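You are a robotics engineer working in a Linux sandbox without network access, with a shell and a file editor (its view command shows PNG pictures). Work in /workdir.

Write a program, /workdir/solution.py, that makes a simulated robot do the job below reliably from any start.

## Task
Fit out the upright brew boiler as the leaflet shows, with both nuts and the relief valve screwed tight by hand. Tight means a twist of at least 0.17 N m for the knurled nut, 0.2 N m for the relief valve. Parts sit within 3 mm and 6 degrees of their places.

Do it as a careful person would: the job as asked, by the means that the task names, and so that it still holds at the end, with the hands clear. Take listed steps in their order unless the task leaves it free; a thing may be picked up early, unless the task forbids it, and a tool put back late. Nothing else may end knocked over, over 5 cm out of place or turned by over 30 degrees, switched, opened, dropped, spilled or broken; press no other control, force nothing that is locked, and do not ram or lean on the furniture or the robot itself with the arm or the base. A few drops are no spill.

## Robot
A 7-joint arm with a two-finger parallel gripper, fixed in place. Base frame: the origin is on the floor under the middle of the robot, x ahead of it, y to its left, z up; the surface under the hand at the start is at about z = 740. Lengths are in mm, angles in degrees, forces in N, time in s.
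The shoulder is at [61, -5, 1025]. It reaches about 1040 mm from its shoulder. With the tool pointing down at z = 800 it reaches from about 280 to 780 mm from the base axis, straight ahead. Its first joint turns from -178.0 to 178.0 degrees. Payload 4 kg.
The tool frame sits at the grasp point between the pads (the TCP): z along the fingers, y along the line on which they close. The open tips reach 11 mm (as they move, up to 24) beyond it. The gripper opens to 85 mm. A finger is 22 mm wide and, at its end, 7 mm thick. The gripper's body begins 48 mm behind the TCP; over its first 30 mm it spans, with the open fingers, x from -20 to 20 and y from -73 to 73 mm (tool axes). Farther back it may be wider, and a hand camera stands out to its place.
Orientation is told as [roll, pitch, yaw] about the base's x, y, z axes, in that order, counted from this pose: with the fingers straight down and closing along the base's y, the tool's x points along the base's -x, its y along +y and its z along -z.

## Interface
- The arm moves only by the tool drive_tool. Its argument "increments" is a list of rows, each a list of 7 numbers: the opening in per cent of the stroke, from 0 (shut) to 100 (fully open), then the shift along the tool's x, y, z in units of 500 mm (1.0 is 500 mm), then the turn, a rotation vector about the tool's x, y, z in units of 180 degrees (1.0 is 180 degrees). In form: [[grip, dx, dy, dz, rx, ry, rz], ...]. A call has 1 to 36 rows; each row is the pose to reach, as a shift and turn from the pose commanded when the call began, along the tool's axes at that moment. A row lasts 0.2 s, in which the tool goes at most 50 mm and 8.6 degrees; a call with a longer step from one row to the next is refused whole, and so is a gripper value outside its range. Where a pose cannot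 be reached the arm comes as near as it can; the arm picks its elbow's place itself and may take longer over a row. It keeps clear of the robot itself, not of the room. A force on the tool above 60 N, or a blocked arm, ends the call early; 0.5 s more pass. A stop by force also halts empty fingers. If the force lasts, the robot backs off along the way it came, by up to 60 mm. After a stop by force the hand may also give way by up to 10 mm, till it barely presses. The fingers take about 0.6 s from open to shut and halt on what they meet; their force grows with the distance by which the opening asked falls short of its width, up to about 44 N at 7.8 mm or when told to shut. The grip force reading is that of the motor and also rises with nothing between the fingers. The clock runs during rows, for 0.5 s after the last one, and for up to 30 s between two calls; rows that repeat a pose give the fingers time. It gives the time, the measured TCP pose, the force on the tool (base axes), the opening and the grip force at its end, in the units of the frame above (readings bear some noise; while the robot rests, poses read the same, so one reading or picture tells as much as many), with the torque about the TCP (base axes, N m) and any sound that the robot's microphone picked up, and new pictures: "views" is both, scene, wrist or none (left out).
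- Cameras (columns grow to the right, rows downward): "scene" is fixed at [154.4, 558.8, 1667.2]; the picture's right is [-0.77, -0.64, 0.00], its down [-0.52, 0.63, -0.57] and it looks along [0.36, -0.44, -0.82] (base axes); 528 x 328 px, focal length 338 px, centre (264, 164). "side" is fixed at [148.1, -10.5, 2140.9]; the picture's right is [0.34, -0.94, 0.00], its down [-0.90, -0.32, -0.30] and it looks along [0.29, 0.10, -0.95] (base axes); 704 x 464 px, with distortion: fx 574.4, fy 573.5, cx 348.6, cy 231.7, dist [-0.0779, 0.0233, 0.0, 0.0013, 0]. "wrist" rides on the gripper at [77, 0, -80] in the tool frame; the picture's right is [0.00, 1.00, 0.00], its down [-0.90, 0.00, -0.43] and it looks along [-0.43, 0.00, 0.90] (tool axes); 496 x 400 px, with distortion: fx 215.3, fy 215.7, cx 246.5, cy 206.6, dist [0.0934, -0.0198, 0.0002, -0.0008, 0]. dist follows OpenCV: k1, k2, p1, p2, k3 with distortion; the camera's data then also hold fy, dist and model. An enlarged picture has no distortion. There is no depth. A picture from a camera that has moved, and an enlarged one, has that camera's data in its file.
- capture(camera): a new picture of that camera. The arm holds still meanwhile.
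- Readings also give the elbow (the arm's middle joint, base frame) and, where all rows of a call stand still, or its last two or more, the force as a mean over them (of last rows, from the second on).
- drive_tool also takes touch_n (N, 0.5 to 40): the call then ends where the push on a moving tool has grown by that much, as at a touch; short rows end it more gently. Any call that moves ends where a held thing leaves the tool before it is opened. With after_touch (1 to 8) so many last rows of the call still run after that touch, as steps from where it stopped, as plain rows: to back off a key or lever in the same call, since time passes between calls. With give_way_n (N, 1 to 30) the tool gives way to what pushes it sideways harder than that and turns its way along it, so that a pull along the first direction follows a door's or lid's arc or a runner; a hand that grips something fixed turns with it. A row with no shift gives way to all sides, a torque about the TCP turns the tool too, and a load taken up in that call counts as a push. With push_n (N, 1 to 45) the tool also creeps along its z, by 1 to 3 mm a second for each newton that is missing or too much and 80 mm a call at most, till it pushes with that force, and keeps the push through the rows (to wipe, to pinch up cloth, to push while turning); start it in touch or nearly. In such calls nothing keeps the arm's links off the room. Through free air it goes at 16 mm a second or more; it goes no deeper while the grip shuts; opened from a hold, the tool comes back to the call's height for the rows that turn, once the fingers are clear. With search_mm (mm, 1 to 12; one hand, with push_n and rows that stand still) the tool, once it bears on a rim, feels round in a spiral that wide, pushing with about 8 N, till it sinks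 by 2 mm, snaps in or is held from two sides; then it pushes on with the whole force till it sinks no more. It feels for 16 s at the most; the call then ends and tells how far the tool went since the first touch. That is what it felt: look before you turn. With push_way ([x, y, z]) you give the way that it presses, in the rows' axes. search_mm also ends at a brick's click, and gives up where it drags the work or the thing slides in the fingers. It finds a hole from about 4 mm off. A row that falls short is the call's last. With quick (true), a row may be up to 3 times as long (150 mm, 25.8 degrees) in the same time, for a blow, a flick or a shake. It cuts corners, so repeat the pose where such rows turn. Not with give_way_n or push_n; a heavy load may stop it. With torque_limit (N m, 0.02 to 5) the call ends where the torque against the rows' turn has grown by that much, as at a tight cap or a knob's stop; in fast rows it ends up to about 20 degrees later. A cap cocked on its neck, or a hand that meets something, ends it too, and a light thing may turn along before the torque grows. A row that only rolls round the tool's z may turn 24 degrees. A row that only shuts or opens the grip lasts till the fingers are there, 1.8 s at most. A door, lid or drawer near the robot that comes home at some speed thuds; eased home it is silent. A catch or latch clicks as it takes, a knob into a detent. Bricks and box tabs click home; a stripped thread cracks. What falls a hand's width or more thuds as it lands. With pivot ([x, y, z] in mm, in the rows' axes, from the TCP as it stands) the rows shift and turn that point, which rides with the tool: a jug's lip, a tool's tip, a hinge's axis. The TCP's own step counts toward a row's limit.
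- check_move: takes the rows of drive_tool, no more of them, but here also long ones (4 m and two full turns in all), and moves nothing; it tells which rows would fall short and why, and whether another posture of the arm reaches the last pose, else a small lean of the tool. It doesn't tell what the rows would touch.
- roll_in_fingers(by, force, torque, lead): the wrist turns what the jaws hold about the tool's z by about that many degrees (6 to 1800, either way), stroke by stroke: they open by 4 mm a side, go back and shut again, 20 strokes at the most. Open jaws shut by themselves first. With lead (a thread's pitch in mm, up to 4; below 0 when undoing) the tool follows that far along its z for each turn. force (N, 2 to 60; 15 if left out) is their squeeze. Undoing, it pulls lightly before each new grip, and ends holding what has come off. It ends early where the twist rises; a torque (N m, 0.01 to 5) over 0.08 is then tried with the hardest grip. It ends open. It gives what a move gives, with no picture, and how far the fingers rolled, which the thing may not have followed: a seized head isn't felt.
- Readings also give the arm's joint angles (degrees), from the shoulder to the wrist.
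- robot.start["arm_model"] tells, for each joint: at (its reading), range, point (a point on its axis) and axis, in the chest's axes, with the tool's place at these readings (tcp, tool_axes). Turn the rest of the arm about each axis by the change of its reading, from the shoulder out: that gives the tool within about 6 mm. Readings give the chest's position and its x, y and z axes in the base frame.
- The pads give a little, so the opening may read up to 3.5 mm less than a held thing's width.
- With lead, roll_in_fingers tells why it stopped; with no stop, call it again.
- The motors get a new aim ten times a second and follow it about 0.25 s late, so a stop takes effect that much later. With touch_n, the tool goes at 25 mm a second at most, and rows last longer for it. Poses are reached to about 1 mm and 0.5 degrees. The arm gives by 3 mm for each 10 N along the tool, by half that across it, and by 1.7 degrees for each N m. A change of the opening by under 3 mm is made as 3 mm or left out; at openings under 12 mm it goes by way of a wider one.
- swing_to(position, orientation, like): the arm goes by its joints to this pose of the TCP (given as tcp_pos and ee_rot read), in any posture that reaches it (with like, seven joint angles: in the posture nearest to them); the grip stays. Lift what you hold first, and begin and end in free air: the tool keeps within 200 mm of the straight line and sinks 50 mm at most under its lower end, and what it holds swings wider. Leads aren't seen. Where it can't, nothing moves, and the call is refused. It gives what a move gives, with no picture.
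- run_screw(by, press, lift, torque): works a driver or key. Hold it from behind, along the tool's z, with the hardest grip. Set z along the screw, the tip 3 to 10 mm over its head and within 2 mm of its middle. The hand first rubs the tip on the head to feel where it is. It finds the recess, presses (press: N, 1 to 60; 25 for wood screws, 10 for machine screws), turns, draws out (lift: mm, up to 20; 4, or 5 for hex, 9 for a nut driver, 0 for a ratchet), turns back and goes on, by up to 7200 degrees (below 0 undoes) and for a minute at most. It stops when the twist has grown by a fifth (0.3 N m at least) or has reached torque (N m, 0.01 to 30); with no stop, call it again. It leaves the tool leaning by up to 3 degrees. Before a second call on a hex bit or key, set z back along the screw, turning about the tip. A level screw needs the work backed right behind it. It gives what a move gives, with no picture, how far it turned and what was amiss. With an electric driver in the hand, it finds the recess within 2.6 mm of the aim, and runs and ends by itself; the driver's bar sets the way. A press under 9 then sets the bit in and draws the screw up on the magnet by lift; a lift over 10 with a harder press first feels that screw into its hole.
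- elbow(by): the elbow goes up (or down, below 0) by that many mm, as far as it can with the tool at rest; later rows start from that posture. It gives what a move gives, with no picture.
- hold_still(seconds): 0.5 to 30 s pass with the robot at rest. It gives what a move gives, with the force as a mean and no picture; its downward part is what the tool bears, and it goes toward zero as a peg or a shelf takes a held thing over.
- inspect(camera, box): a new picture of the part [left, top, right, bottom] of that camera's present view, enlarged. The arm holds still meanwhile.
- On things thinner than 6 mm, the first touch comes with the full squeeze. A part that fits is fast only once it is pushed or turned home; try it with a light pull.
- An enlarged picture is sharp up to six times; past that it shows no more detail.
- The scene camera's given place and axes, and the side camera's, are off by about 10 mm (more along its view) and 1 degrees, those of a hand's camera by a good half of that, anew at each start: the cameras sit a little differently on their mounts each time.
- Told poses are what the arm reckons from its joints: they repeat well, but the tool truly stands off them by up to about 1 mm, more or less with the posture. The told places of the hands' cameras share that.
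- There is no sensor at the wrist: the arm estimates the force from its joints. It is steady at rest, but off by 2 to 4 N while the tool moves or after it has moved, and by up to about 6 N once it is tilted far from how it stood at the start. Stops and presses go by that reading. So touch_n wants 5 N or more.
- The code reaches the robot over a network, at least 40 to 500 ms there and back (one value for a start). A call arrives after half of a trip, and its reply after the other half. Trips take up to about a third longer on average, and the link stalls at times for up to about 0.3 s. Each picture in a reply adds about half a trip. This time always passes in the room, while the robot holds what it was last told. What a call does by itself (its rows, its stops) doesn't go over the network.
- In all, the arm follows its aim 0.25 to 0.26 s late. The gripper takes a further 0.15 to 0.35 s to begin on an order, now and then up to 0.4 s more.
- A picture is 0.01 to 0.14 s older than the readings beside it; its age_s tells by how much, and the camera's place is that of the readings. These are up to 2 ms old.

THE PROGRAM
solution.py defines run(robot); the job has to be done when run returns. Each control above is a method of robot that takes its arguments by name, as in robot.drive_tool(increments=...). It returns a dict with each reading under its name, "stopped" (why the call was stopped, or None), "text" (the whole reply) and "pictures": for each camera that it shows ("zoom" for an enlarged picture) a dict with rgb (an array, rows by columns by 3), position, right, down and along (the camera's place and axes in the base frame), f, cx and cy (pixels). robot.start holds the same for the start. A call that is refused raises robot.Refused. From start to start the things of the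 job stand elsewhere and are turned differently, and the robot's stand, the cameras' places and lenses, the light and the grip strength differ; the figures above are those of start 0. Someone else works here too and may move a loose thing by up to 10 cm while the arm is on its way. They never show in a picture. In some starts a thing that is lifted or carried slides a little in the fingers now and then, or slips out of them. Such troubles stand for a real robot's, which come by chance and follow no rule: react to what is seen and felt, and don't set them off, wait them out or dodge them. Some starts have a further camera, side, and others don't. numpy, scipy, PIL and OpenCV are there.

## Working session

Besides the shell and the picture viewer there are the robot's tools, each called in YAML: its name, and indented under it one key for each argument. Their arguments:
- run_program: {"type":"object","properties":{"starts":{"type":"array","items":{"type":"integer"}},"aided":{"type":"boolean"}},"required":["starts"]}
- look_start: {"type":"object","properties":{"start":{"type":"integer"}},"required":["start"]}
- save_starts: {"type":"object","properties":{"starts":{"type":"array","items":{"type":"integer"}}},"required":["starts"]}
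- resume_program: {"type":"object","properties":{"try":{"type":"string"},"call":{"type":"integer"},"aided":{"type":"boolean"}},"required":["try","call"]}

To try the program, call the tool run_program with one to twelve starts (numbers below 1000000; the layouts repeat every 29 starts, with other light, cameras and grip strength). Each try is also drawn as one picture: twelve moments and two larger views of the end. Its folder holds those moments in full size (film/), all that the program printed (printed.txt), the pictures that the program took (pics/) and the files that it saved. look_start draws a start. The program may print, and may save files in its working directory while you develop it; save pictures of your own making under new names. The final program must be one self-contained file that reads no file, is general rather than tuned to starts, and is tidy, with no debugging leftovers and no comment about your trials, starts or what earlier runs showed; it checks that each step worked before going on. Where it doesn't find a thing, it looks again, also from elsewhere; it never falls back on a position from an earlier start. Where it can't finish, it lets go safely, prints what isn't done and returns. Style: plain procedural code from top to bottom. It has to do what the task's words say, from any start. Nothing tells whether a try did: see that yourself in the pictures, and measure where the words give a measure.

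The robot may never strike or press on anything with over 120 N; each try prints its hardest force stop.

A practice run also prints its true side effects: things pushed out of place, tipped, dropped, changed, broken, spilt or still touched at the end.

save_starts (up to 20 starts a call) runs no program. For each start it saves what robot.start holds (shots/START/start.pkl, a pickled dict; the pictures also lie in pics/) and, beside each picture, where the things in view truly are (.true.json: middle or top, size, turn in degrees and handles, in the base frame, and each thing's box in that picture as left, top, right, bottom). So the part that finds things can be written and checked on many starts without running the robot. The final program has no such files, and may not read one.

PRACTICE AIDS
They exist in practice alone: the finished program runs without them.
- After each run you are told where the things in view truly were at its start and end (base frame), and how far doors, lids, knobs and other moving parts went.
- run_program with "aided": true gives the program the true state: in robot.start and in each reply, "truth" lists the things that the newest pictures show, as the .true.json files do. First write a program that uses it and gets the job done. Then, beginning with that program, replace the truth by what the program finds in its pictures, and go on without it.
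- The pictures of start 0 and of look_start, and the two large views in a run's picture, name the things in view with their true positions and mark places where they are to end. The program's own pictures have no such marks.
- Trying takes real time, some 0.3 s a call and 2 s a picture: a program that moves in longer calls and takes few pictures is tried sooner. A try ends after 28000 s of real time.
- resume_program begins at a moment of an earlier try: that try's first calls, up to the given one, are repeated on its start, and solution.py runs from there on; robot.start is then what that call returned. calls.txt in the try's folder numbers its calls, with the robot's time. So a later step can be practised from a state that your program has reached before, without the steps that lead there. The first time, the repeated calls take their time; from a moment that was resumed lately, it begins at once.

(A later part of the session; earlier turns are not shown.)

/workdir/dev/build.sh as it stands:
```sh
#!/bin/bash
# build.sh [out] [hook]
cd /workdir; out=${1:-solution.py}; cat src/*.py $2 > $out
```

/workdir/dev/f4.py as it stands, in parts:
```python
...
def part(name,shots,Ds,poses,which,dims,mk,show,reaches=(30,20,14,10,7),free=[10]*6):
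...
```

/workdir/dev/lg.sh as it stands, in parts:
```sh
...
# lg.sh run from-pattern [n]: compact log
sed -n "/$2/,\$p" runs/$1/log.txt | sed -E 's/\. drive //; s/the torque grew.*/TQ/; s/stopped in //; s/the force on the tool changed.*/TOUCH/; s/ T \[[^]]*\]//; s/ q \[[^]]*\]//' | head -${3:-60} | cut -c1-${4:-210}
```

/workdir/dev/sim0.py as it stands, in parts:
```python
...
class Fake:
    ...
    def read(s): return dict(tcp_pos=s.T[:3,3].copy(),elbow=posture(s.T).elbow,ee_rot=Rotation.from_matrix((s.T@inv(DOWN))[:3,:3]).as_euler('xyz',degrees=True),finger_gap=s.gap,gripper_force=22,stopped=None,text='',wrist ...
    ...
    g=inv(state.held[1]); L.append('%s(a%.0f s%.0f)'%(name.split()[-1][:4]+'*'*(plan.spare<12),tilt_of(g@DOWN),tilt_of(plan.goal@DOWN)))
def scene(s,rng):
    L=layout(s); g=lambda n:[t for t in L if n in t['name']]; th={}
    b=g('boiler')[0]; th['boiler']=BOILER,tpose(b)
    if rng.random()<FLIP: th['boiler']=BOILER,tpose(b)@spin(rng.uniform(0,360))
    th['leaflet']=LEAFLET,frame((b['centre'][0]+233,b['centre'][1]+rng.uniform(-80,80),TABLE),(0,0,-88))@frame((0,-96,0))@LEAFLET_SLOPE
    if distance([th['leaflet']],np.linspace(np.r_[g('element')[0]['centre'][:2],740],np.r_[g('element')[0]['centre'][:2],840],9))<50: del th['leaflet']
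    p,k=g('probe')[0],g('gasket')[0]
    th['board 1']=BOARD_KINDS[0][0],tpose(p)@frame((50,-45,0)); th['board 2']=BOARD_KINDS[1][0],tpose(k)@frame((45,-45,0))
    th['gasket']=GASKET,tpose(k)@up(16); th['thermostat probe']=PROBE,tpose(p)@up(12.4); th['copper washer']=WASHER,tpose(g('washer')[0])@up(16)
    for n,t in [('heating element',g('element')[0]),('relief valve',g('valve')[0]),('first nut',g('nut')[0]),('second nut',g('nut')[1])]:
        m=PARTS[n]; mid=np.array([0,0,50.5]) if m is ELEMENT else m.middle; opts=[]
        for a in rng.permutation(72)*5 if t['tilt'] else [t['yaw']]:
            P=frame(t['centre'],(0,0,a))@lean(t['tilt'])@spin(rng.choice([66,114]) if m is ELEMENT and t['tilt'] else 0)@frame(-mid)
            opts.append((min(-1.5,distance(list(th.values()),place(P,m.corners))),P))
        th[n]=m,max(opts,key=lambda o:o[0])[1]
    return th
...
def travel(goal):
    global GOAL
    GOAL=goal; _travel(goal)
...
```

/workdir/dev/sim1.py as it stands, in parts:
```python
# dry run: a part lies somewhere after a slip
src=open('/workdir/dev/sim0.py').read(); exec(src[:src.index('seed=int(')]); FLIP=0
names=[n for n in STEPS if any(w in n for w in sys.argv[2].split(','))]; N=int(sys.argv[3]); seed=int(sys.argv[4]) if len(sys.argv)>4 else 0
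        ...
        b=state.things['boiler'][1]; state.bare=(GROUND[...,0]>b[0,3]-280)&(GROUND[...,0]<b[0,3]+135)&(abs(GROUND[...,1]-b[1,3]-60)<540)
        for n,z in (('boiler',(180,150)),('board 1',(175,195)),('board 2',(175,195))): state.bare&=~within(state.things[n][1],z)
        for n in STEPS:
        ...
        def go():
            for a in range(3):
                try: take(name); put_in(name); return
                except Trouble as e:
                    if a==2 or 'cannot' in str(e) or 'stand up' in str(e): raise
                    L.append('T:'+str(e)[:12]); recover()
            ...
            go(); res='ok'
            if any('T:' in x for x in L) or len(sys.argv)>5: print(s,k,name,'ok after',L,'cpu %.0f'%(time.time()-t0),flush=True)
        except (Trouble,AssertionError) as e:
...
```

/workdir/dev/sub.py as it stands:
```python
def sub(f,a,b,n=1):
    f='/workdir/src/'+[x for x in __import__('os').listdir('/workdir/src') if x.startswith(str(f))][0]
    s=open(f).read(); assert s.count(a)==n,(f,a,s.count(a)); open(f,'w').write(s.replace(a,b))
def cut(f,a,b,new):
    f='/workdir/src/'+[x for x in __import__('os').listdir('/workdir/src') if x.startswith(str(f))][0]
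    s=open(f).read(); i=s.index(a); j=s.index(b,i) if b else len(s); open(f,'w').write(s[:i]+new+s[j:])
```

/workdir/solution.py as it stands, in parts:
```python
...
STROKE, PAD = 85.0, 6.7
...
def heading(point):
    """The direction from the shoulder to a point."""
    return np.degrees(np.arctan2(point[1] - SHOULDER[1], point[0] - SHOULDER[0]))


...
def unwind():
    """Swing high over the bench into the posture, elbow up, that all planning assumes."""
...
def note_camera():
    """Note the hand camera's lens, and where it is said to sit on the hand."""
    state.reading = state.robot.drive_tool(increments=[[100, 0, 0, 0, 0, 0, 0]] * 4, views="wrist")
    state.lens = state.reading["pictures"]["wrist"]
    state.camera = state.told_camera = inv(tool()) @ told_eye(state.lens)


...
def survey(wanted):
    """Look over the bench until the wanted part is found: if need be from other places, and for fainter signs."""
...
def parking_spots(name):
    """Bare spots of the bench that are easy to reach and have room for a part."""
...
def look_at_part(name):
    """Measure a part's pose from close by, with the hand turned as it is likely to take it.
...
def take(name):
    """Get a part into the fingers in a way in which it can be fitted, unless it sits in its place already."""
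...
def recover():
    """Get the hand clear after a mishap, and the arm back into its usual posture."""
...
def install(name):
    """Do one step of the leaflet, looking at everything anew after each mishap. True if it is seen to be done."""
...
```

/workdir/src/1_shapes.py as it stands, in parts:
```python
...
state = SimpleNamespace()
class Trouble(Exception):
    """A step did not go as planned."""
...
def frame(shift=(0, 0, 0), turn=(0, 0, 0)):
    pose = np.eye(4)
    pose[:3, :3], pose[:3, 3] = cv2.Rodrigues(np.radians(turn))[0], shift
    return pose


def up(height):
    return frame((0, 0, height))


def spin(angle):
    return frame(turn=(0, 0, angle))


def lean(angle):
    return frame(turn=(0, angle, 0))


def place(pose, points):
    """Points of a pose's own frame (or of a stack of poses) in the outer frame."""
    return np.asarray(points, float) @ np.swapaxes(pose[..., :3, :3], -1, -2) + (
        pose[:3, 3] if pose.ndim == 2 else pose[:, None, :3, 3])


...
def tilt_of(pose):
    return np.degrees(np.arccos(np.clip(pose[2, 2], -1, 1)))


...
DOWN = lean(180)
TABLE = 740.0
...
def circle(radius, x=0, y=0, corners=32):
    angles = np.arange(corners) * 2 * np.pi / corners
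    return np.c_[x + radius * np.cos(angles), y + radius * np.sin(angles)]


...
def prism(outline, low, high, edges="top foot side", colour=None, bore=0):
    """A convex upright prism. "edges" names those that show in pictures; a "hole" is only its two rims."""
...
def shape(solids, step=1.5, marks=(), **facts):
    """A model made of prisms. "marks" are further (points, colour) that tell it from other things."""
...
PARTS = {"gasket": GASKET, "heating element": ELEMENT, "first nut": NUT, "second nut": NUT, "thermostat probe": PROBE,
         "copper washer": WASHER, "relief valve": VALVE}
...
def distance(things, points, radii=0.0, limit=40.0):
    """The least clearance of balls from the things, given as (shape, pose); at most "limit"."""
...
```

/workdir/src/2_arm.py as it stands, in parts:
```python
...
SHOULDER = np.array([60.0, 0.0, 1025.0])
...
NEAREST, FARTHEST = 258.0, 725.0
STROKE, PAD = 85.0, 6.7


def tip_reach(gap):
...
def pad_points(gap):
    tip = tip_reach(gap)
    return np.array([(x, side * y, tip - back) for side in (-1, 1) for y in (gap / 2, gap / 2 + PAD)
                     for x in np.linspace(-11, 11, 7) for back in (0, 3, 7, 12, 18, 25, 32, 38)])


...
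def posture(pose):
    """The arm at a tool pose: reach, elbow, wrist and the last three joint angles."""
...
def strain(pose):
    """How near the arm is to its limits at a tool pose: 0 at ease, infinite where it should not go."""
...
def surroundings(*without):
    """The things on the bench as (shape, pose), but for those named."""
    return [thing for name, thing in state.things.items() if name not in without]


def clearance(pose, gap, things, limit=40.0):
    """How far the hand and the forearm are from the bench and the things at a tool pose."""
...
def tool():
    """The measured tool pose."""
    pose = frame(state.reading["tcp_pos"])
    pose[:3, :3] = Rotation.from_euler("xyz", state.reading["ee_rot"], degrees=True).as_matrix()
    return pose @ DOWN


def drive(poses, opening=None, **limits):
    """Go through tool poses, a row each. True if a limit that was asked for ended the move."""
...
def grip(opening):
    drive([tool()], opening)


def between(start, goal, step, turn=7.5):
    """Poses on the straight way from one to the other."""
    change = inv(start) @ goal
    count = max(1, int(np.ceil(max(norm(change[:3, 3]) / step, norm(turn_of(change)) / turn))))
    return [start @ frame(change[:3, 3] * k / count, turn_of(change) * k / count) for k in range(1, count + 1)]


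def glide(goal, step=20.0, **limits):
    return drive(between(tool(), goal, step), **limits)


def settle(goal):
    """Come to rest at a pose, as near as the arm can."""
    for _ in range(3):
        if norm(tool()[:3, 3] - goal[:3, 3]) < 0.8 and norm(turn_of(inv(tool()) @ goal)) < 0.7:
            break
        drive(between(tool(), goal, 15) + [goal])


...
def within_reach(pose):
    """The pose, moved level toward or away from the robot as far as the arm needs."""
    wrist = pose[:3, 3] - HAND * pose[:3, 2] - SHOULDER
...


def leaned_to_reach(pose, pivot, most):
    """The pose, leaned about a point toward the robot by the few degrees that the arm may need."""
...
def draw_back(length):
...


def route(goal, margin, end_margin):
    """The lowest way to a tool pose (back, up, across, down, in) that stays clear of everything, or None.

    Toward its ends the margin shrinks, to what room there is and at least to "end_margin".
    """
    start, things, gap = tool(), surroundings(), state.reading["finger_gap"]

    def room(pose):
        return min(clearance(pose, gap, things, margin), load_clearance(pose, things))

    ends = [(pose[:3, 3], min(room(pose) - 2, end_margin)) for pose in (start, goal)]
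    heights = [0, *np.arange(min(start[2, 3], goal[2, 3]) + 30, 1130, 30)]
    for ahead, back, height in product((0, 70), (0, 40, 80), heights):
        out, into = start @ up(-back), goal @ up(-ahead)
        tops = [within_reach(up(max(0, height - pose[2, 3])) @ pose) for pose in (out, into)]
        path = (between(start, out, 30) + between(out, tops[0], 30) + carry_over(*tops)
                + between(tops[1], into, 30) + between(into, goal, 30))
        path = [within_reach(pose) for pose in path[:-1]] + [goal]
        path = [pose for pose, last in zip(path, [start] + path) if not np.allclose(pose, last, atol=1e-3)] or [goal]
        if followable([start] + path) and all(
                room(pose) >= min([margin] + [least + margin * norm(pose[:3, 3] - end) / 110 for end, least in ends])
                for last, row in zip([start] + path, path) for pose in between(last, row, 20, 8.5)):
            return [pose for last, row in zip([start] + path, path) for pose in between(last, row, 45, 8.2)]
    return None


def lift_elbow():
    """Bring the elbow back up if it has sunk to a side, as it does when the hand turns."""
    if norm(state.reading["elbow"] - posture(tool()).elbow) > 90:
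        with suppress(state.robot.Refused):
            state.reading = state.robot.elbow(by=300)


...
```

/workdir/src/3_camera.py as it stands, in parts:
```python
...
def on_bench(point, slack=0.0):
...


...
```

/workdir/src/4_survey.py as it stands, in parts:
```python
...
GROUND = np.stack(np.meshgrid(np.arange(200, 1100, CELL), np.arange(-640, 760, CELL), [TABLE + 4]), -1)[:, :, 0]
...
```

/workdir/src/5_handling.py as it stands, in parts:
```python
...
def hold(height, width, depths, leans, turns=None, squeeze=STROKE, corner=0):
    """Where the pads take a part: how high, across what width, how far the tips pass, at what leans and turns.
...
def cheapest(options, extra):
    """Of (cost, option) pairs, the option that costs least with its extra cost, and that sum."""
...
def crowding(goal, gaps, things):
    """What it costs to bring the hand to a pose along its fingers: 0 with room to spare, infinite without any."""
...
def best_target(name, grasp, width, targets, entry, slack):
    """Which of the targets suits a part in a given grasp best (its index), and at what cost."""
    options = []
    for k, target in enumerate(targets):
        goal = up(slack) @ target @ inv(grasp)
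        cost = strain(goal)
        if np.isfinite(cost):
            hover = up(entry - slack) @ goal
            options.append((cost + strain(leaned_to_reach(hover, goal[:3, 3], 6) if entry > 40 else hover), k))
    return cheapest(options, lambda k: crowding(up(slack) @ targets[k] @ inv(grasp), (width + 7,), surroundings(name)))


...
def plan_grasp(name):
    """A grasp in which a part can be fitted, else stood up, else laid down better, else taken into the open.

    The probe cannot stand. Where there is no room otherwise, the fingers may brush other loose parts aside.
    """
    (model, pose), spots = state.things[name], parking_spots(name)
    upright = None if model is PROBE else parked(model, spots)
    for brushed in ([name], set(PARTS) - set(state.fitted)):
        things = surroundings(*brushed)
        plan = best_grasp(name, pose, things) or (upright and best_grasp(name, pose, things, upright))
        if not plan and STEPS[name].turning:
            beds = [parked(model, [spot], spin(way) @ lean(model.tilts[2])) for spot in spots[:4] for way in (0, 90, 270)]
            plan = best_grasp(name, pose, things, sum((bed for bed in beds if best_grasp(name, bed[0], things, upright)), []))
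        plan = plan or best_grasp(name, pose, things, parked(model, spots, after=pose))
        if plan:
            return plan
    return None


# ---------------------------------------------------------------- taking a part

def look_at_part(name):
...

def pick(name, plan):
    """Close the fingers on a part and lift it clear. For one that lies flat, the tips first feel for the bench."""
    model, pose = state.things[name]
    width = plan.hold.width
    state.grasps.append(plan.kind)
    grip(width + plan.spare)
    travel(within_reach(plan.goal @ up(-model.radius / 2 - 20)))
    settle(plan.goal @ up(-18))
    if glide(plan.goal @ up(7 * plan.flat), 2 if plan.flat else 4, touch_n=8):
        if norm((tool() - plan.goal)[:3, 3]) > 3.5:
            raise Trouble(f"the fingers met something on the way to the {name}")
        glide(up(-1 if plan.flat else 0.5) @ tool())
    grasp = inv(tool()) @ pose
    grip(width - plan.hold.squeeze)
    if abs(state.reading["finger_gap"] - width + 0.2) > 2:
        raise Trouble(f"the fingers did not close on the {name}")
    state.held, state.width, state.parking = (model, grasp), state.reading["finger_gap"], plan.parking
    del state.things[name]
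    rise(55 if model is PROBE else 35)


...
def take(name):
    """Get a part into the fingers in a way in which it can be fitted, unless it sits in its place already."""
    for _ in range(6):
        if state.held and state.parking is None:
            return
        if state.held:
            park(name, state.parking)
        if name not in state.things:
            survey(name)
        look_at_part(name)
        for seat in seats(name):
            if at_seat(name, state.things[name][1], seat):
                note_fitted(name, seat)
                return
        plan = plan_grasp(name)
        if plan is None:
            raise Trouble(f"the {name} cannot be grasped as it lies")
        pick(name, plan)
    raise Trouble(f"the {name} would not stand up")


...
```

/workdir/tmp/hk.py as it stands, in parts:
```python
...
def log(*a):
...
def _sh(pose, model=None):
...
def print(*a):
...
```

View /workdir/tmp/m.png

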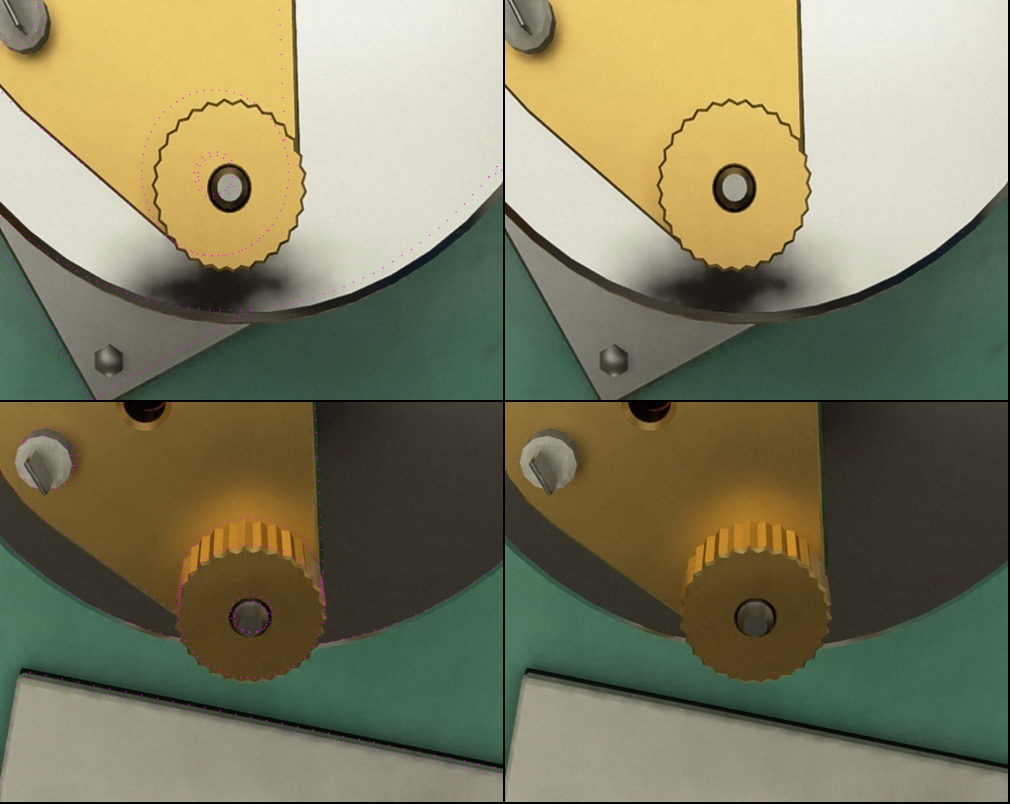

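```bash
cd /workdir && cat > tmp/ed.py <<'EOF'
exec(open('/workdir/dev/sub.py').read())
sub(2,'''    if norm(state.reading["elbow"] - posture(tool()).elbow) > 90:
        with suppress(state.robot.Refused):
            state.reading = state.robot.elbow(by=300)
''','''    pose = tool()
    if norm(state.reading["elbow"] - posture(pose).elbow) > 90:
        with suppress(state.robot.Refused):
            state.reading = state.robot.elbow(by=300)
        drive(between(tool(), pose, 15) + [pose] * 4)
''')
sub(2,'''STROKE, PAD = 85.0, 6.7
''','''STROKE, PAD = 85.0, 6.7
COLUMN = shape([prism(circle(110), -SHOULDER[2], 60)], 200), frame(SHOULDER)
''')
sub(2,'''start, things, gap = tool(), surroundings(), state.reading["finger_gap"]''','''start, things, gap = tool(), [*surroundings(), COLUMN], state.reading["finger_gap"]''')
sub(5,'''            options.append((cost + strain(leaned_to_reach(hover, goal[:3, 3], 6) if entry > 40 else hover), k))
''','''            cost += strain(leaned_to_reach(hover, goal[:3, 3], 6) if entry > 40 else hover)
            options.append((cost + norm(goal[:3, 3] - state.reading["tcp_pos"]) / 1000, k))
''')
sub(5,'''# ---------------------------------------------------------------- taking a part
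''','''def plan_shove(name):
    """Where the closed fingers start, and how they go, to push a part toward open ground without a fall."""
    (model, pose), things, options = state.things[name], surroundings(*set(PARTS) - set(state.fitted)), []
    points = place(pose, np.r_[model.corners, model.skin])
    foot = np.r_[place(pose, model.anchor)[:2], points[:, 2].min()]
    heights = [height for height in (0.5, 5, 9.5) if height < max(np.ptp(points[:, 2]) - 2, 1)]
    slants = [(0, 0), *product((20, 40), range(0, 360, 45))]
    for way in range(0, 360, 20):
        shift = place(spin(way), (50, 0, 0))
        swept = np.concatenate([points + share * shift + (0, 0, 1) for share in (0.3, 0.6, 1)])
        if distance(things, swept) > -1 and on_bench(foot + shift, -30):
            fall = distance(things, [foot + shift], 0, foot[2] - TABLE)
            room = distance(things, [foot + shift + (0, 0, 6)], 0, 100)
            for yaw, (slant, side), height in product((0, 90, 180, 270), slants, heights):
                hand = spin(side) @ lean(slant) @ spin(way + yaw - side) @ DOWN
                tips = place(hand, pad_points(0))
                over = frame(foot + (0, 0, height) - tips[tips[:, 2] < tips[:, 2].min() + 0.1].mean(0)) @ hand
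                cost = fall / 5 - room / 20 + slant / 20 + abs(height - 5) / 10 + strain(over)
                options.append((cost, SimpleNamespace(goal=over, shift=shift, flat=height < 1)))

    def extra(plan):
        while clearance(plan.goal, 0, [(model, pose)], 3) < min(2.5, foot[2] - TABLE + 0.4) or clearance(
                up(2.5) @ plan.goal, 0, [(model, up(2.5) @ pose)], 3) < 2.5:
            plan.goal = frame(-plan.shift / 20) @ plan.goal
        way = [frame(share * plan.shift) @ plan.goal for share in np.linspace(0, 1, 8)]
        if min(clearance(pose, 0, things, 1) for pose in way) < 0.2:
            return np.inf
        return crowding(plan.goal, (0,), [*things, (model, pose)]) + strain(way[0]) + strain(way[-1])

    return cheapest(options, extra)[0]


# ---------------------------------------------------------------- taking a part
''')
sub(5,'''        while clearance(plan.goal, 0, [(model, pose)], 3) < min(2.5, foot[2] - TABLE + 0.4) or clearance(
                up(2.5) @ plan.goal, 0, [(model, up(2.5) @ pose)], 3) < 2.5:
''','''        while distance([(model, pose)], place(plan.goal, pad_points(0))) < 3:
''')
cut(5,'def pick(name, plan):','    grasp = inv(tool()) @ pose','''def reach_for(name, plan):
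    """Bring the fingers down beside a part. For one that lies flat, the tips feel for what it lies on."""
    travel(within_reach(plan.goal @ up(-PARTS[name].radius / 2 - 20)))
    settle(plan.goal @ up(-18))
    if glide(plan.goal @ up(7 * plan.flat), 2 if plan.flat else 4, touch_n=8):
        if norm((tool() - plan.goal)[:3, 3]) > 3.5:
            raise Trouble(f"the fingers met something on the way to the {name}")
        glide(up(-1 if plan.flat else 0.5) @ tool())


def shove(name):
    """Push a part out of a corner in which it cannot be grasped."""
    (model, pose), plan = state.things[name], plan_shove(name)
    if plan is None:
        raise Trouble(f"the {name} cannot be got at")
    grip(0)
    reach_for(name, plan)
    glide(frame(plan.shift) @ tool(), 4, touch_n=12)
    state.things[name] = model, frame(0.9 * plan.shift) @ pose
    draw_back(40)


def pick(name, plan):
    """Close the fingers on a part and lift it clear."""
    model, pose = state.things[name]
    width = plan.hold.width
    state.grasps.append(plan.kind)
    grip(width + plan.spare)
    reach_for(name, plan)
''')
sub(5,'''        if plan is None:
            raise Trouble(f"the {name} cannot be grasped as it lies")
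        pick(name, plan)
    raise Trouble(f"the {name} would not stand up")''','''        if plan:
            pick(name, plan)
        else:
            shove(name)
    raise Trouble(f"the {name} could not be taken the right way")''')
s=open('/workdir/dev/sim0.py').read()
s=s.replace('''def scene(s,rng):''','''_plan_shove=plan_shove
def plan_shove(name):
    t=time.time(); p=_plan_shove(name); R.width=0
    if p: FLAT[0]=p.flat; L.append('shove(s%.0f f%d %.0fs)'%(tilt_of(p.goal@DOWN),p.flat,time.time()-t))
    return p
def scene(s,rng):''')
open('/workdir/dev/sim0.py','w').write(s)
s=open('/workdir/dev/sim1.py').read()
s=s.replace("'stand up' in str(e)","'right way' in str(e)").replace("if any('T:' in x for x in L)","if any('T:' in x or 'shove' in x for x in L)")
s=s.replace("        for n,z in (('boiler'","        state.bench=cv2.convexHull(GROUND[state.bare][:, :2].astype(np.float32))\n        for n,z in (('boiler'")
open('/workdir/dev/sim1.py','w').write(s)
EOF
python3 tmp/ed.py; export OPENBLAS_NUM_THREADS=1; (python3 dev/sim1.py "[0,4,16]" probe 2 > tmp/a.txt 2>&1; python3 dev/sim1.py "[2,19]" first 3 >> tmp/a.txt 2>&1;) &  (python3 dev/sim1.py "[4,5,11,19]" gasket 2 > tmp/b.txt 2>&1;python3 dev/sim1.py "[9,16]" valve 2 >> tmp/b.txt 2>&1;python3 dev/sim1.py "[17,19]" element 2 >> tmp/b.txt 2>&1); wait; cat tmp/a.txt tmp/b.txt | cut -c1-260
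```

```text
0 1 thermostat probe ok after ['shove(s20 f0 6s)', 'shove(s20 f0 4s)', 'prob(a90 s15)', 'prob(a45 s43)'] cpu 79
/workdir/src/2_arm.py:123: UserWarning: Gimbal lock detected. Setting third angle to zero since it is not possible to uniquely determine all angles.
  state.reading = state.robot.drive_tool(increments=rows, **limits)
4 1 thermostat probe ok after ['shove(s20 f0 2s)', 'prob(a90 s15)'] cpu 30
16 0 thermostat probe z 8 tilt 89 r 226 [ 590. -155.] [] Trouble('the thermostat probe cannot be got at') ['go', 'take', 'shove'] cpu 21
[(('thermostat probe', 'FAIL'), 1), (('thermostat probe', 'ok'), 5)]
2 0 first nut ok after ['shove(s0 f0 1s)', 'nut(a155 s25)', 'nut(a45 s45)', 'nut(a0 s0)'] cpu 35
19 2 first nut ok after ['shove(s20 f0 1s)', 'nut(a90 s15)', 'nut(a45 s45)', 'nut(a6 s6)'] cpu 25
[(('first nut', 'ok'), 6)]
4 0 gasket ok after ['shove(s20 f1 2s)', 'shove(s0 f1 2s)', 'gask*(a0 s0)'] cpu 10
5 0 gasket ok after ['shove(s20 f1 2s)', 'gask*(a20 s20)'] cpu 5
11 0 gasket ok after ['shove(s0 f1 3s)', 'shove(s20 f1 3s)', 'gask*(a20 s20)'] cpu 9
19 1 gasket z 0 tilt 0 r 236 [808. 332.] ['shove(s40 f1 1s)', 'shove(s40 f1 1s)', 'shove(s20 f1 1s)', 'shove(s40 f1 1s)', 'shove(s20 f1 1s)', 'shove(s40 f1 1s)'] Trouble('the gasket could not be taken the right way') ['go', 'take'] cpu 13
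[(('gasket', 'FAIL'), 1), (('gasket', 'ok'), 7)]
9 0 relief valve ok after ['shove(s20 f0 11s)', 'valv(a75 s18)', 'valv(a0 s0)'] cpu 45
16 1 relief valve ok after ['shove(s20 f0 8s)', 'valv(a75 s23)', 'valv(a0 s0)'] cpu 31
[(('relief valve', 'ok'), 4)]
19 0 heating element z 0 tilt 83 r 141 [595.  84.] ['elem(a75 s10)', 'T:no clear way', 'shove(s20 f0 2s)', 'shove(s20 f0 1s)', 'elem(a50 s50)', 'elem(a50 s50)', 'elem(a50 s50)', 'elem(a50 s50)'] Trouble('the heating element could not be taken the right way') [
[(('heating element', 'FAIL'), 1), (('heating element', 'ok'), 3)]
```

```bash
cd /workdir && cat > dev/e5.py <<'EOF'

GUARD = 2600
def drop(name, where, h, tilt=0, push=False):
    try:
        take(name)
        g = frame(where + (0, 0, h), (0, 0, heading(where) + 270)) @ DOWN @ lean(tilt)
        travel(within_reach(g)); state.held = None; grip(state.width + 25); log('DROPPED', name)
        state.robot.hold_still(seconds=1); recover()
        if push:
            survey(name); look_at_part(name); log('SHOVE', _sh(state.things[name][1], PARTS[name])); shove(name); log('SHOVED', _sh(state.things[name][1], PARTS[name]))
    except Trouble as e: print('setup trouble', name, e)
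def _run(robot):
    vars(state).update(robot=robot, reading=robot.start, calibrated=False, cast=None, opening=STROKE, held=None, width=0, things={}, fitted={}, grasps=[], parking=None)
    unwind(); note_camera(); survey('gasket')
    drop('gasket', parking_spots('gasket')[0], 70, push=True); print('gasket', install('gasket'))
    print('element', install('heating element'))
    drop('thermostat probe', parking_spots('gasket')[0], 130, 15, push=True); print('probe', install('thermostat probe'))
    drop('copper washer', parking_spots('gasket')[0], 80, push=True); print('washer', install('copper washer'))
    globals().update(tighten=lambda n: None, check=lambda n: None)
    drop('first nut', place(state.things['boiler'][1], (22, 40, 120)), 75); print('nut', install('first nut'))
    drop('second nut', place(state.things['boiler'][1], (10, -84, 120)), 75, 18); print('nut', install('second nut'))
EOF
cat dev/hook_log.py dev/e5.py > tmp/hk.py; dev/build.sh solution.py tmp/hk.py
```

```text
(no output)
```

run_program:
  starts: [0,3,6,12]
  aided: true

```text
start 0: the program ran to its end; ended at 1717 s after 989 calls; force stops 0; side effects: wb probe on the floor; picture: runs/029_start0/film.png
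truly, at the start (base frame, mm): upright brew boiler middle [588.0, 162.0, 816.0], turned 21.0 degrees; flange gasket middle [574.0, 465.0, 757.0], turned -77.0 degrees; coiled heating element middle [607.0, -189.0, 790.0], turned 31.0 degrees; thermostat probe middle [628.0, -14.0, 787.0], turned -86.0 degrees; copper washer middle [591.0, 382.0, 757.0], turned -77.0 degrees; knurled nut middle [351.0, 418.0, 746.0], turned 62.0 degrees; knurled nut middle [393.0, 314.0, 746.0], turned 101.0 degrees; relief valve middle [586.0, 0.0, 760.0], turned -164.0 degrees; kitting board middle [587.0, -67.0, 790.0], turned -86.0 degrees
truly, at the end (base frame, mm): upright brew boiler middle [588.0, 162.0, 816.0], turned 21.0 degrees; flange gasket middle [567.0, 153.0, 867.0], turned -159.0 degrees; coiled heating element middle [568.0, 154.0, 833.0], turned 21.0 degrees; thermostat probe middle [-342.0, -818.0, 7.0], turned 170.0 degrees; copper washer middle [626.0, 177.0, 869.0], turned 149.0 degrees; knurled nut middle [580.0, 120.0, 890.0], turned -159.0 degrees; knurled nut middle [554.0, 187.0, 890.0], turned -161.0 degrees; relief valve middle [586.0, 0.0, 760.0], turned -164.0 degrees; kitting board middle [586.0, -67.0, 790.0], turned -86.0 degrees; leaflet middle [858.0, 161.0, 873.0], turned -89.0 degrees; kitting board middle [542.0, 411.0, 748.0], turned -77.0 degrees
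177 Trouble with the gasket: the gasket is no longer where it was.
260 gasket True
296 element True
418 setup trouble thermostat probe the thermostat probe was not found
527 Trouble with the thermostat probe: the thermostat probe was not found.
643 Trouble with the thermostat probe: the thermostat probe was not found.
757 Trouble with the thermostat probe: the thermostat probe was not found.
873 Trouble with the thermostat probe: the thermostat probe was not found.
984 Trouble with the thermostat probe: the thermostat probe was not found.
1100 Trouble with the thermostat probe: the thermostat probe was not found.
1214 Trouble with the thermostat probe: the thermostat probe was not found.
1330 Trouble with the thermostat probe: the thermostat probe was not found.
1330 probe False
1464 washer True
1555 nut True
1716 nut True

start 3: the program ran to its end; ended at 1052 s after 566 calls; force stops 0; side effects: none; picture: runs/029_start3/film.png
truly, at the start (base frame, mm): upright brew boiler middle [536.0, 217.0, 816.0], turned -2.0 degrees; flange gasket middle [658.0, 469.0, 757.0], turned -97.0 degrees; coiled heating element middle [634.0, 13.0, 790.0], turned -26.0 degrees; thermostat probe middle [645.0, -66.0, 787.0], turned -93.0 degrees; copper washer middle [645.0, 385.0, 757.0], turned -97.0 degrees; knurled nut middle [438.0, 354.0, 746.0], turned 63.0 degrees; knurled nut middle [591.0, 370.0, 754.0], turned -15.0 degrees; relief valve middle [559.0, -109.0, 760.0], turned -45.0 degrees
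truly, at the end (base frame, mm): upright brew boiler middle [536.0, 217.0, 816.0], turned -1.0 degrees; flange gasket middle [514.0, 217.0, 867.0], turned 179.0 degrees; coiled heating element middle [514.0, 217.0, 833.0], turned 179.0 degrees; thermostat probe middle [381.0, -270.0, 747.0], turned -77.0 degrees; copper washer middle [577.0, 215.0, 869.0], turned -104.0 degrees; knurled nut middle [513.0, 181.0, 890.0], turned -86.0 degrees; knurled nut middle [515.0, 253.0, 890.0], turned 56.0 degrees; relief valve middle [559.0, -109.0, 760.0], turned -45.0 degrees; kitting board middle [639.0, 404.0, 748.0], turned -85.0 degrees; kitting board middle [597.0, -114.0, 790.0], turned -93.0 degrees; leaflet middle [863.0, 267.0, 873.0], turned -95.0 degrees
198 gasket True
234 element True
351 Trouble with the thermostat probe: the boiler is no longer where it was.
399 Trouble with the thermostat probe: the boiler is no longer where it was.
449 Trouble with the thermostat probe: the boiler is no longer where it was.
498 Trouble with the thermostat probe: the boiler is no longer where it was.
552 Trouble with the thermostat probe: the boiler is no longer where it was.
602 Trouble with the thermostat probe: the boiler is no longer where it was.
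652 Trouble with the thermostat probe: the boiler is no longer where it was.
703 Trouble with the thermostat probe: the boiler is no longer where it was.
703 probe False
792 Trouble with the copper washer: the fingers did not close on the copper washer.
872 washer True
968 nut True
1052 nut True

start 6: the program ran to its end; ended at 1241 s after 682 calls; force stops 0; side effects: none; picture: runs/029_start6/film.png
truly, at the start (base frame, mm): upright brew boiler middle [711.0, 19.0, 816.0], turned 2.0 degrees; flange gasket middle [616.0, 337.0, 757.0], turned -88.0 degrees; coiled heating element middle [541.0, 17.0, 790.0], turned 30.0 degrees; thermostat probe middle [778.0, -118.0, 787.0], turned -88.0 degrees; copper washer middle [616.0, 252.0, 757.0], turned -88.0 degrees; knurled nut middle [495.0, 295.0, 754.0], turned -177.0 degrees; knurled nut middle [609.0, 137.0, 746.0], turned -32.0 degrees; relief valve middle [737.0, -265.0, 757.0], turned 170.0 degrees; kitting board middle [574.0, 291.0, 748.0], turned -88.0 degrees
truly, at the end (base frame, mm): upright brew boiler middle [711.0, 19.0, 816.0], turned 2.0 degrees; flange gasket middle [689.0, 19.0, 867.0], turned -178.0 degrees; coiled heating element middle [690.0, 19.0, 833.0], turned 2.0 degrees; thermostat probe middle [690.0, 19.0, 869.0], turned 150.0 degrees; copper washer middle [752.0, 21.0, 869.0], turned 88.0 degrees; knurled nut middle [688.0, 55.0, 890.0], turned 39.0 degrees; knurled nut middle [690.0, -17.0, 890.0], turned 21.0 degrees; relief valve middle [737.0, -265.0, 757.0], turned 170.0 degrees; kitting board middle [736.0, -169.0, 790.0], turned -88.0 degrees; leaflet middle [977.0, 142.0, 873.0], turned -99.0 degrees; kitting board middle [574.0,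 291.0, 748.0], turned -88.0 degrees
150 setup trouble gasket the fingers met something on the way to the gasket
190 gasket True
228 element True
337 Trouble with the thermostat probe: the fingers did not close on the thermostat probe.
462 Trouble with the thermostat probe: the thermostat probe would not go in.
528 Trouble with the thermostat probe: the thermostat probe is no longer where it was.
590 Trouble with the thermostat probe: the thermostat probe would not go in.
684 probe True
805 washer True
906 nut True
1068 Trouble with the second nut: the second nut is upside down.
1241 nut True

start 12: the program ran to its end; ended at 2398 s after 1296 calls; force stops 0; side effects: none; picture: runs/029_start12/film.png
truly, at the start (base frame, mm): upright brew boiler middle [531.0, 92.0, 816.0], turned -66.0 degrees; flange gasket middle [604.0, 355.0, 757.0], turned -90.0 degrees; coiled heating element middle [683.0, -85.0, 790.0], turned -12.0 degrees; thermostat probe middle [598.0, -138.0, 787.0], turned -79.0 degrees; copper washer middle [601.0, 270.0, 757.0], turned -90.0 degrees; knurled nut middle [519.0, 458.0, 746.0], turned 46.0 degrees; knurled nut middle [413.0, 251.0, 746.0], turned 120.0 degrees; relief valve middle [449.0, -61.0, 752.0], turned 90.0 degrees; kitting board middle [563.0, -196.0, 790.0], turned -79.0 degrees
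truly, at the end (base frame, mm): upright brew boiler middle [531.0, 92.0, 816.0], turned -66.0 degrees; flange gasket middle [522.0, 112.0, 867.0], turned 114.0 degrees; coiled heating element middle [522.0, 112.0, 833.0], turned -66.0 degrees; thermostat probe middle [461.0, -391.0, 747.0], turned -38.0 degrees; copper washer middle [603.0, -379.0, 741.0], turned -19.0 degrees; knurled nut middle [165.0, 12.0, 58.0], turned -47.0 degrees; knurled nut middle [555.0, 126.0, 890.0], turned -114.0 degrees; relief valve middle [449.0, -61.0, 752.0], turned 90.0 degrees; kitting board middle [526.0, 325.0, 748.0], turned -95.0 degrees; blue tape gun middle [494.0, 1004.0, 769.0], turned 2.0 degrees
209 gasket True
248 element True
393 Trouble with the thermostat probe: the boiler is no longer where it was.
437 Trouble with the thermostat probe: the boiler is no longer where it was.
484 Trouble with the thermostat probe: the boiler is no longer where it was.
531 Trouble with the thermostat probe: the boiler is no longer where it was.
580 Trouble with the thermostat probe: the boiler is no longer where it was.
628 Trouble with the thermostat probe: the boiler is no longer where it was.
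677 Trouble with the thermostat probe: the boiler is no longer where it was.
725 Trouble with the thermostat probe: the boiler is no longer where it was.
725 probe False
816 Trouble with the copper washer: the copper washer would not go in.
864 Trouble with the copper washer: the part left the fingers.
977 Trouble with the copper washer: the copper washer was not found.
1098 Trouble with the copper washer: the copper washer was not found.
1216 Trouble with the copper washer: the copper washer was not found.
1336 Trouble with the copper washer: the copper washer was not found.
1453 Trouble with the copper washer: the copper washer was not found.
1573 Trouble with the copper washer: the copper washer was not found.
1573 washer False
1687 nut True
1834 Trouble with the second nut: the second nut is no longer where it was.
1894 Trouble with the second nut: the second nut is no longer where it was.
1956 Trouble with the second nut: the second nut is no longer where it was.
2095 Trouble with the second nut: the second nut is no longer where it was.
2232 Trouble with the second nut: the second nut is no longer where it was.
2289 Trouble with the second nut: the second nut is no longer where it was.
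2341 Trouble with the second nut: the second nut is no longer where it was.
2397 Trouble with the second nut: the second nut is no longer where it was.
2397 nut False
```

```bash
cd /workdir; for s in 0 3 6 12; do echo "=== $s"; grep -nE "PRINT|DROPPED|SHOVE|plan_grasp|held moved|track_boiler|> park|> pick" runs/029_start$s/log.txt | sed -E 's/ cpu.*//; s/ +/ /g' | cut -c1-190 | awk '!/was not found/' | head -75 > tmp/l$s.txt; done; cat tmp/l3.txt
```

```text
=== 0
=== 3
=== 6
=== 12
58: 55.0 #33 < plan_grasp gasket parking None slant 18 goal [652.1 468.3 773.3] spare 12 flat 0
64: 73.4 #37 < plan_grasp gasket parking None slant 18 goal [652.8 468.7 773.3] spare 12 flat 0
65: 73.4 #37 > pick gasket
77: 96.8 #48 DROPPED gasket
104: 126.4 #72 < track_boiler True [534.8 215.4 738.9] yaw -1.7 tilt 0.4 truth [([536.0, 217.0, 816.0], -2.0, 0)]
126: 126.4 #72 < plan_grasp gasket parking None slant 0 goal [ 443.9 -289. 761.6] spare 7 flat 1
132: 141.6 #76 SHOVE [ 444.4 -288.6 741.5] yaw 139.8 tilt 0.0
142: 167.6 #85 SHOVED [ 436.6 -332.9 741.5] yaw 139.8 tilt 0.0
145: 167.6 #85 < plan_grasp gasket parking None slant 0 goal [ 436.6 -332.9 761.6] spare 7 flat 1
151: 171.1 #89 < plan_grasp gasket parking None slant 0 goal [ 444. -324.4 761.6] spare 7 flat 1
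152: 171.1 #89 > pick gasket
163: 185.2 #97 < track_boiler True [535. 215.6 738.9] yaw -1.6 tilt 0.4 truth [([536.0, 217.0, 816.0], -2.0, 0)]
165: 185.2 #98 held moved True [0. 0.8 1.5] [-0. 0.1 0.1] world [540. 136.6 980.1] yaw 177.9 tilt 0.3 truth [([540.0, 136.0, 980.0], 177.0, 1)]
177: 197.5 #107 PRINT gasket True
180: 197.5 #107 < plan_grasp heating element parking None slant 0 goal [633.7 12.9 843.7] spare 12 flat 0
186: 202.1 #111 < plan_grasp heating element parking None slant 0 goal [633.9 12.7 843.7] spare 12 flat 0
187: 202.1 #111 > pick heating element
198: 217.9 #119 < track_boiler True [534.8 215.4 738.9] yaw -1.6 tilt 0.4 truth [([536.0, 217.0, 816.0], -2.0, 0)]
200: 217.9 #120 held moved True [ 0.3 -0.1 1.1] [ 0. -0. -0.2] world [530.9 294.6 947. ] yaw -1.0 tilt 0.6 truth [([532.0, 295.0, 944.0], 179.0, 0)]
211: 234.3 #128 PRINT element True
213: 234.3 #128 < plan_grasp thermostat probe parking None slant 0 goal [643.6 -65.4 826.7] spare 12 flat 0
219: 239.3 #132 < plan_grasp thermostat probe parking None slant 0 goal [643.8 -66.2 827. ] spare 12 flat 0
220: 239.3 #132 > pick thermostat probe
231: 260.2 #142 DROPPED thermostat probe
258: 290.9 #166 < track_boiler True [534.3 215.2 738.9] yaw -1.6 tilt 0.4 truth [([536.0, 217.0, 816.0], -2.0, 0)]
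278: 290.9 #166 < plan_grasp thermostat probe parking None slant 34 goal [483.1 -19. 768.3] spare 12 flat 0
284: 304.9 #170 SHOVE [484.1 -50.5 746.8] yaw 120.7 tilt 89.1
291: 319.6 #176 SHOVED [439.1 -50.5 746.8] yaw 120.7 tilt 89.1
294: 319.6 #176 < plan_grasp thermostat probe parking None slant 44 goal [437.3 -16. 766.9] spare 12 flat 0
302: 328.4 #182 < plan_grasp thermostat probe parking None slant 8 goal [440.8 -30.3 768.3] spare 12 flat 0
303: 328.4 #182 > pick thermostat probe
316: 350.9 #192 < track_boiler False [534.3 215.2 738.9] yaw -1.6 tilt 0.4 truth [([536.0, 217.0, 816.0], -2.0, 0)]
317: 350.9 #192 PRINT Trouble with the thermostat probe: the boiler is no longer where it was.
341: 383.4 #213 < track_boiler True [534.2 215.2 738.9] yaw -1.5 tilt 0.4 truth [([536.0, 217.0, 816.0], -2.0, 0)]
365: 399.3 #216 < track_boiler False [534.2 215.2 738.9] yaw -1.5 tilt 0.4 truth [([536.0, 217.0, 816.0], -2.0, 0)]
366: 399.3 #216 PRINT Trouble with the thermostat probe: the boiler is no longer where it was.
390: 433.0 #237 < track_boiler True [534.6 215.3 738.9] yaw -1.7 tilt 0.4 truth [([536.0, 217.0, 816.0], -2.0, 0)]
414: 448.6 #240 < track_boiler False [534.6 215.3 738.9] yaw -1.7 tilt 0.4 truth [([536.0, 217.0, 816.0], -2.0, 0)]
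415: 448.6 #240 PRINT Trouble with the thermostat probe: the boiler is no longer where it was.
439: 481.2 #261 < track_boiler True [534.4 215.2 738.9] yaw -1.5 tilt 0.4 truth [([536.0, 217.0, 816.0], -2.0, 0)]
463: 497.6 #264 < track_boiler False [534.4 215.2 738.9] yaw -1.5 tilt 0.4 truth [([536.0, 217.0, 816.0], -2.0, 0)]
464: 497.6 #264 PRINT Trouble with the thermostat probe: the boiler is no longer where it was.
490: 534.5 #287 < track_boiler True [534.6 215.5 738.9] yaw -1.7 tilt 0.4 truth [([536.0, 217.0, 816.0], -2.0, 0)]
514: 551.5 #290 < track_boiler False [534.6 215.5 738.9] yaw -1.7 tilt 0.4 truth [([536.0, 217.0, 816.0], -2.0, 0)]
515: 551.5 #290 PRINT Trouble with the thermostat probe: the boiler is no longer where it was.
539: 584.8 #311 < track_boiler True [534.5 215.4 738.9] yaw -1.7 tilt 0.4 truth [([536.0, 217.0, 816.0], -2.0, 0)]
563: 601.7 #314 < track_boiler False [534.5 215.4 738.9] yaw -1.7 tilt 0.4 truth [([536.0, 217.0, 816.0], -2.0, 0)]
564: 601.7 #314 PRINT Trouble with the thermostat probe: the boiler is no longer where it was.
588: 634.1 #335 < track_boiler True [534.7 215.3 738.9] yaw -1.7 tilt 0.4 truth [([536.0, 217.0, 816.0], -2.0, 0)]
612: 651.9 #338 < track_boiler False [534.7 215.3 738.9] yaw -1.7 tilt 0.4 truth [([536.0, 217.0, 816.0], -2.0, 0)]
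613: 651.9 #338 PRINT Trouble with the thermostat probe: the boiler is no longer where it was.
637: 685.5 #359 < track_boiler True [534.4 215.2 738.9] yaw -1.6 tilt 0.4 truth [([536.0, 217.0, 816.0], -2.0, 0)]
661: 702.9 #362 < track_boiler False [534.4 215.2 738.9] yaw -1.6 tilt 0.4 truth [([536.0, 217.0, 816.0], -2.0, 0)]
662: 702.9 #362 PRINT Trouble with the thermostat probe: the boiler is no longer where it was.
663: 702.9 #362 PRINT probe False
668: 714.3 #365 DROPPED copper washer
695: 745.0 #389 < track_boiler True [534.4 215.2 738.9] yaw -1.6 tilt 0.4 truth [([536.0, 217.0, 816.0], -2.0, 0)]
715: 745.0 #389 < plan_grasp copper washer parking None slant 0 goal [643.5 383.7 777.8] spare 12 flat 0
722: 762.0 #394 SHOVE [643.6 384.1 757.1] yaw -119.1 tilt 0.0
729: 781.5 #400 SHOVED [678.1 355.2 757.1] yaw -119.1 tilt 0.0
732: 781.5 #400 < plan_grasp copper washer parking None slant 6 goal [676.1 355.8 777.7] spare 12 flat 0
738: 784.9 #404 < plan_grasp copper washer parking None slant 12 goal [681.6 365.1 777.4] spare 12 flat 0
739: 784.9 #404 > pick copper washer
745: 791.6 #409 PRINT Trouble with the copper washer: the fingers did not close on the copper washer.
771: 827.0 #432 < track_boiler True [534.6 215.4 738.9] yaw -1.6 tilt 0.4 truth [([536.0, 217.0, 816.0], -2.0, 0)]
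792: 827.0 #432 < plan_grasp copper washer parking None slant 15 goal [686.5 368.3 782.7] spare 7 flat 1
798: 845.5 #436 < plan_grasp copper washer parking None slant 15 goal [686.7 368.7 782.7] spare 7 flat 1
799: 845.5 #436 > pick copper washer
811: 860.1 #445 < track_boiler True [534.7 215.8 738.9] yaw -1.5 tilt 0.4 truth [([536.0, 217.0, 816.0], -2.0, 0)]
813: 860.1 #446 held moved True [ 0.3 -0.2 0.9] [-0. 0.1 -0. ] world [ 579.7 298.6 1002.7] yaw -1.8 tilt 0.4 truth [([580.0, 299.0, 1003.0], -104.0, 0)]
825: 872.2 #455 PRINT washer True
827: 872.2 #455 < plan_grasp first nut parking None slant 0 goal [437.5 353.5 765.8] spare 12 flat 0
833: 876.7 #459 < plan_grasp first nut parking None slant 0 goal [437.3 353.3 765.8] spare 12 flat 0
834: 876.7 #459 > pick first nut
845: 897.7 #469 DROPPED first nut
```

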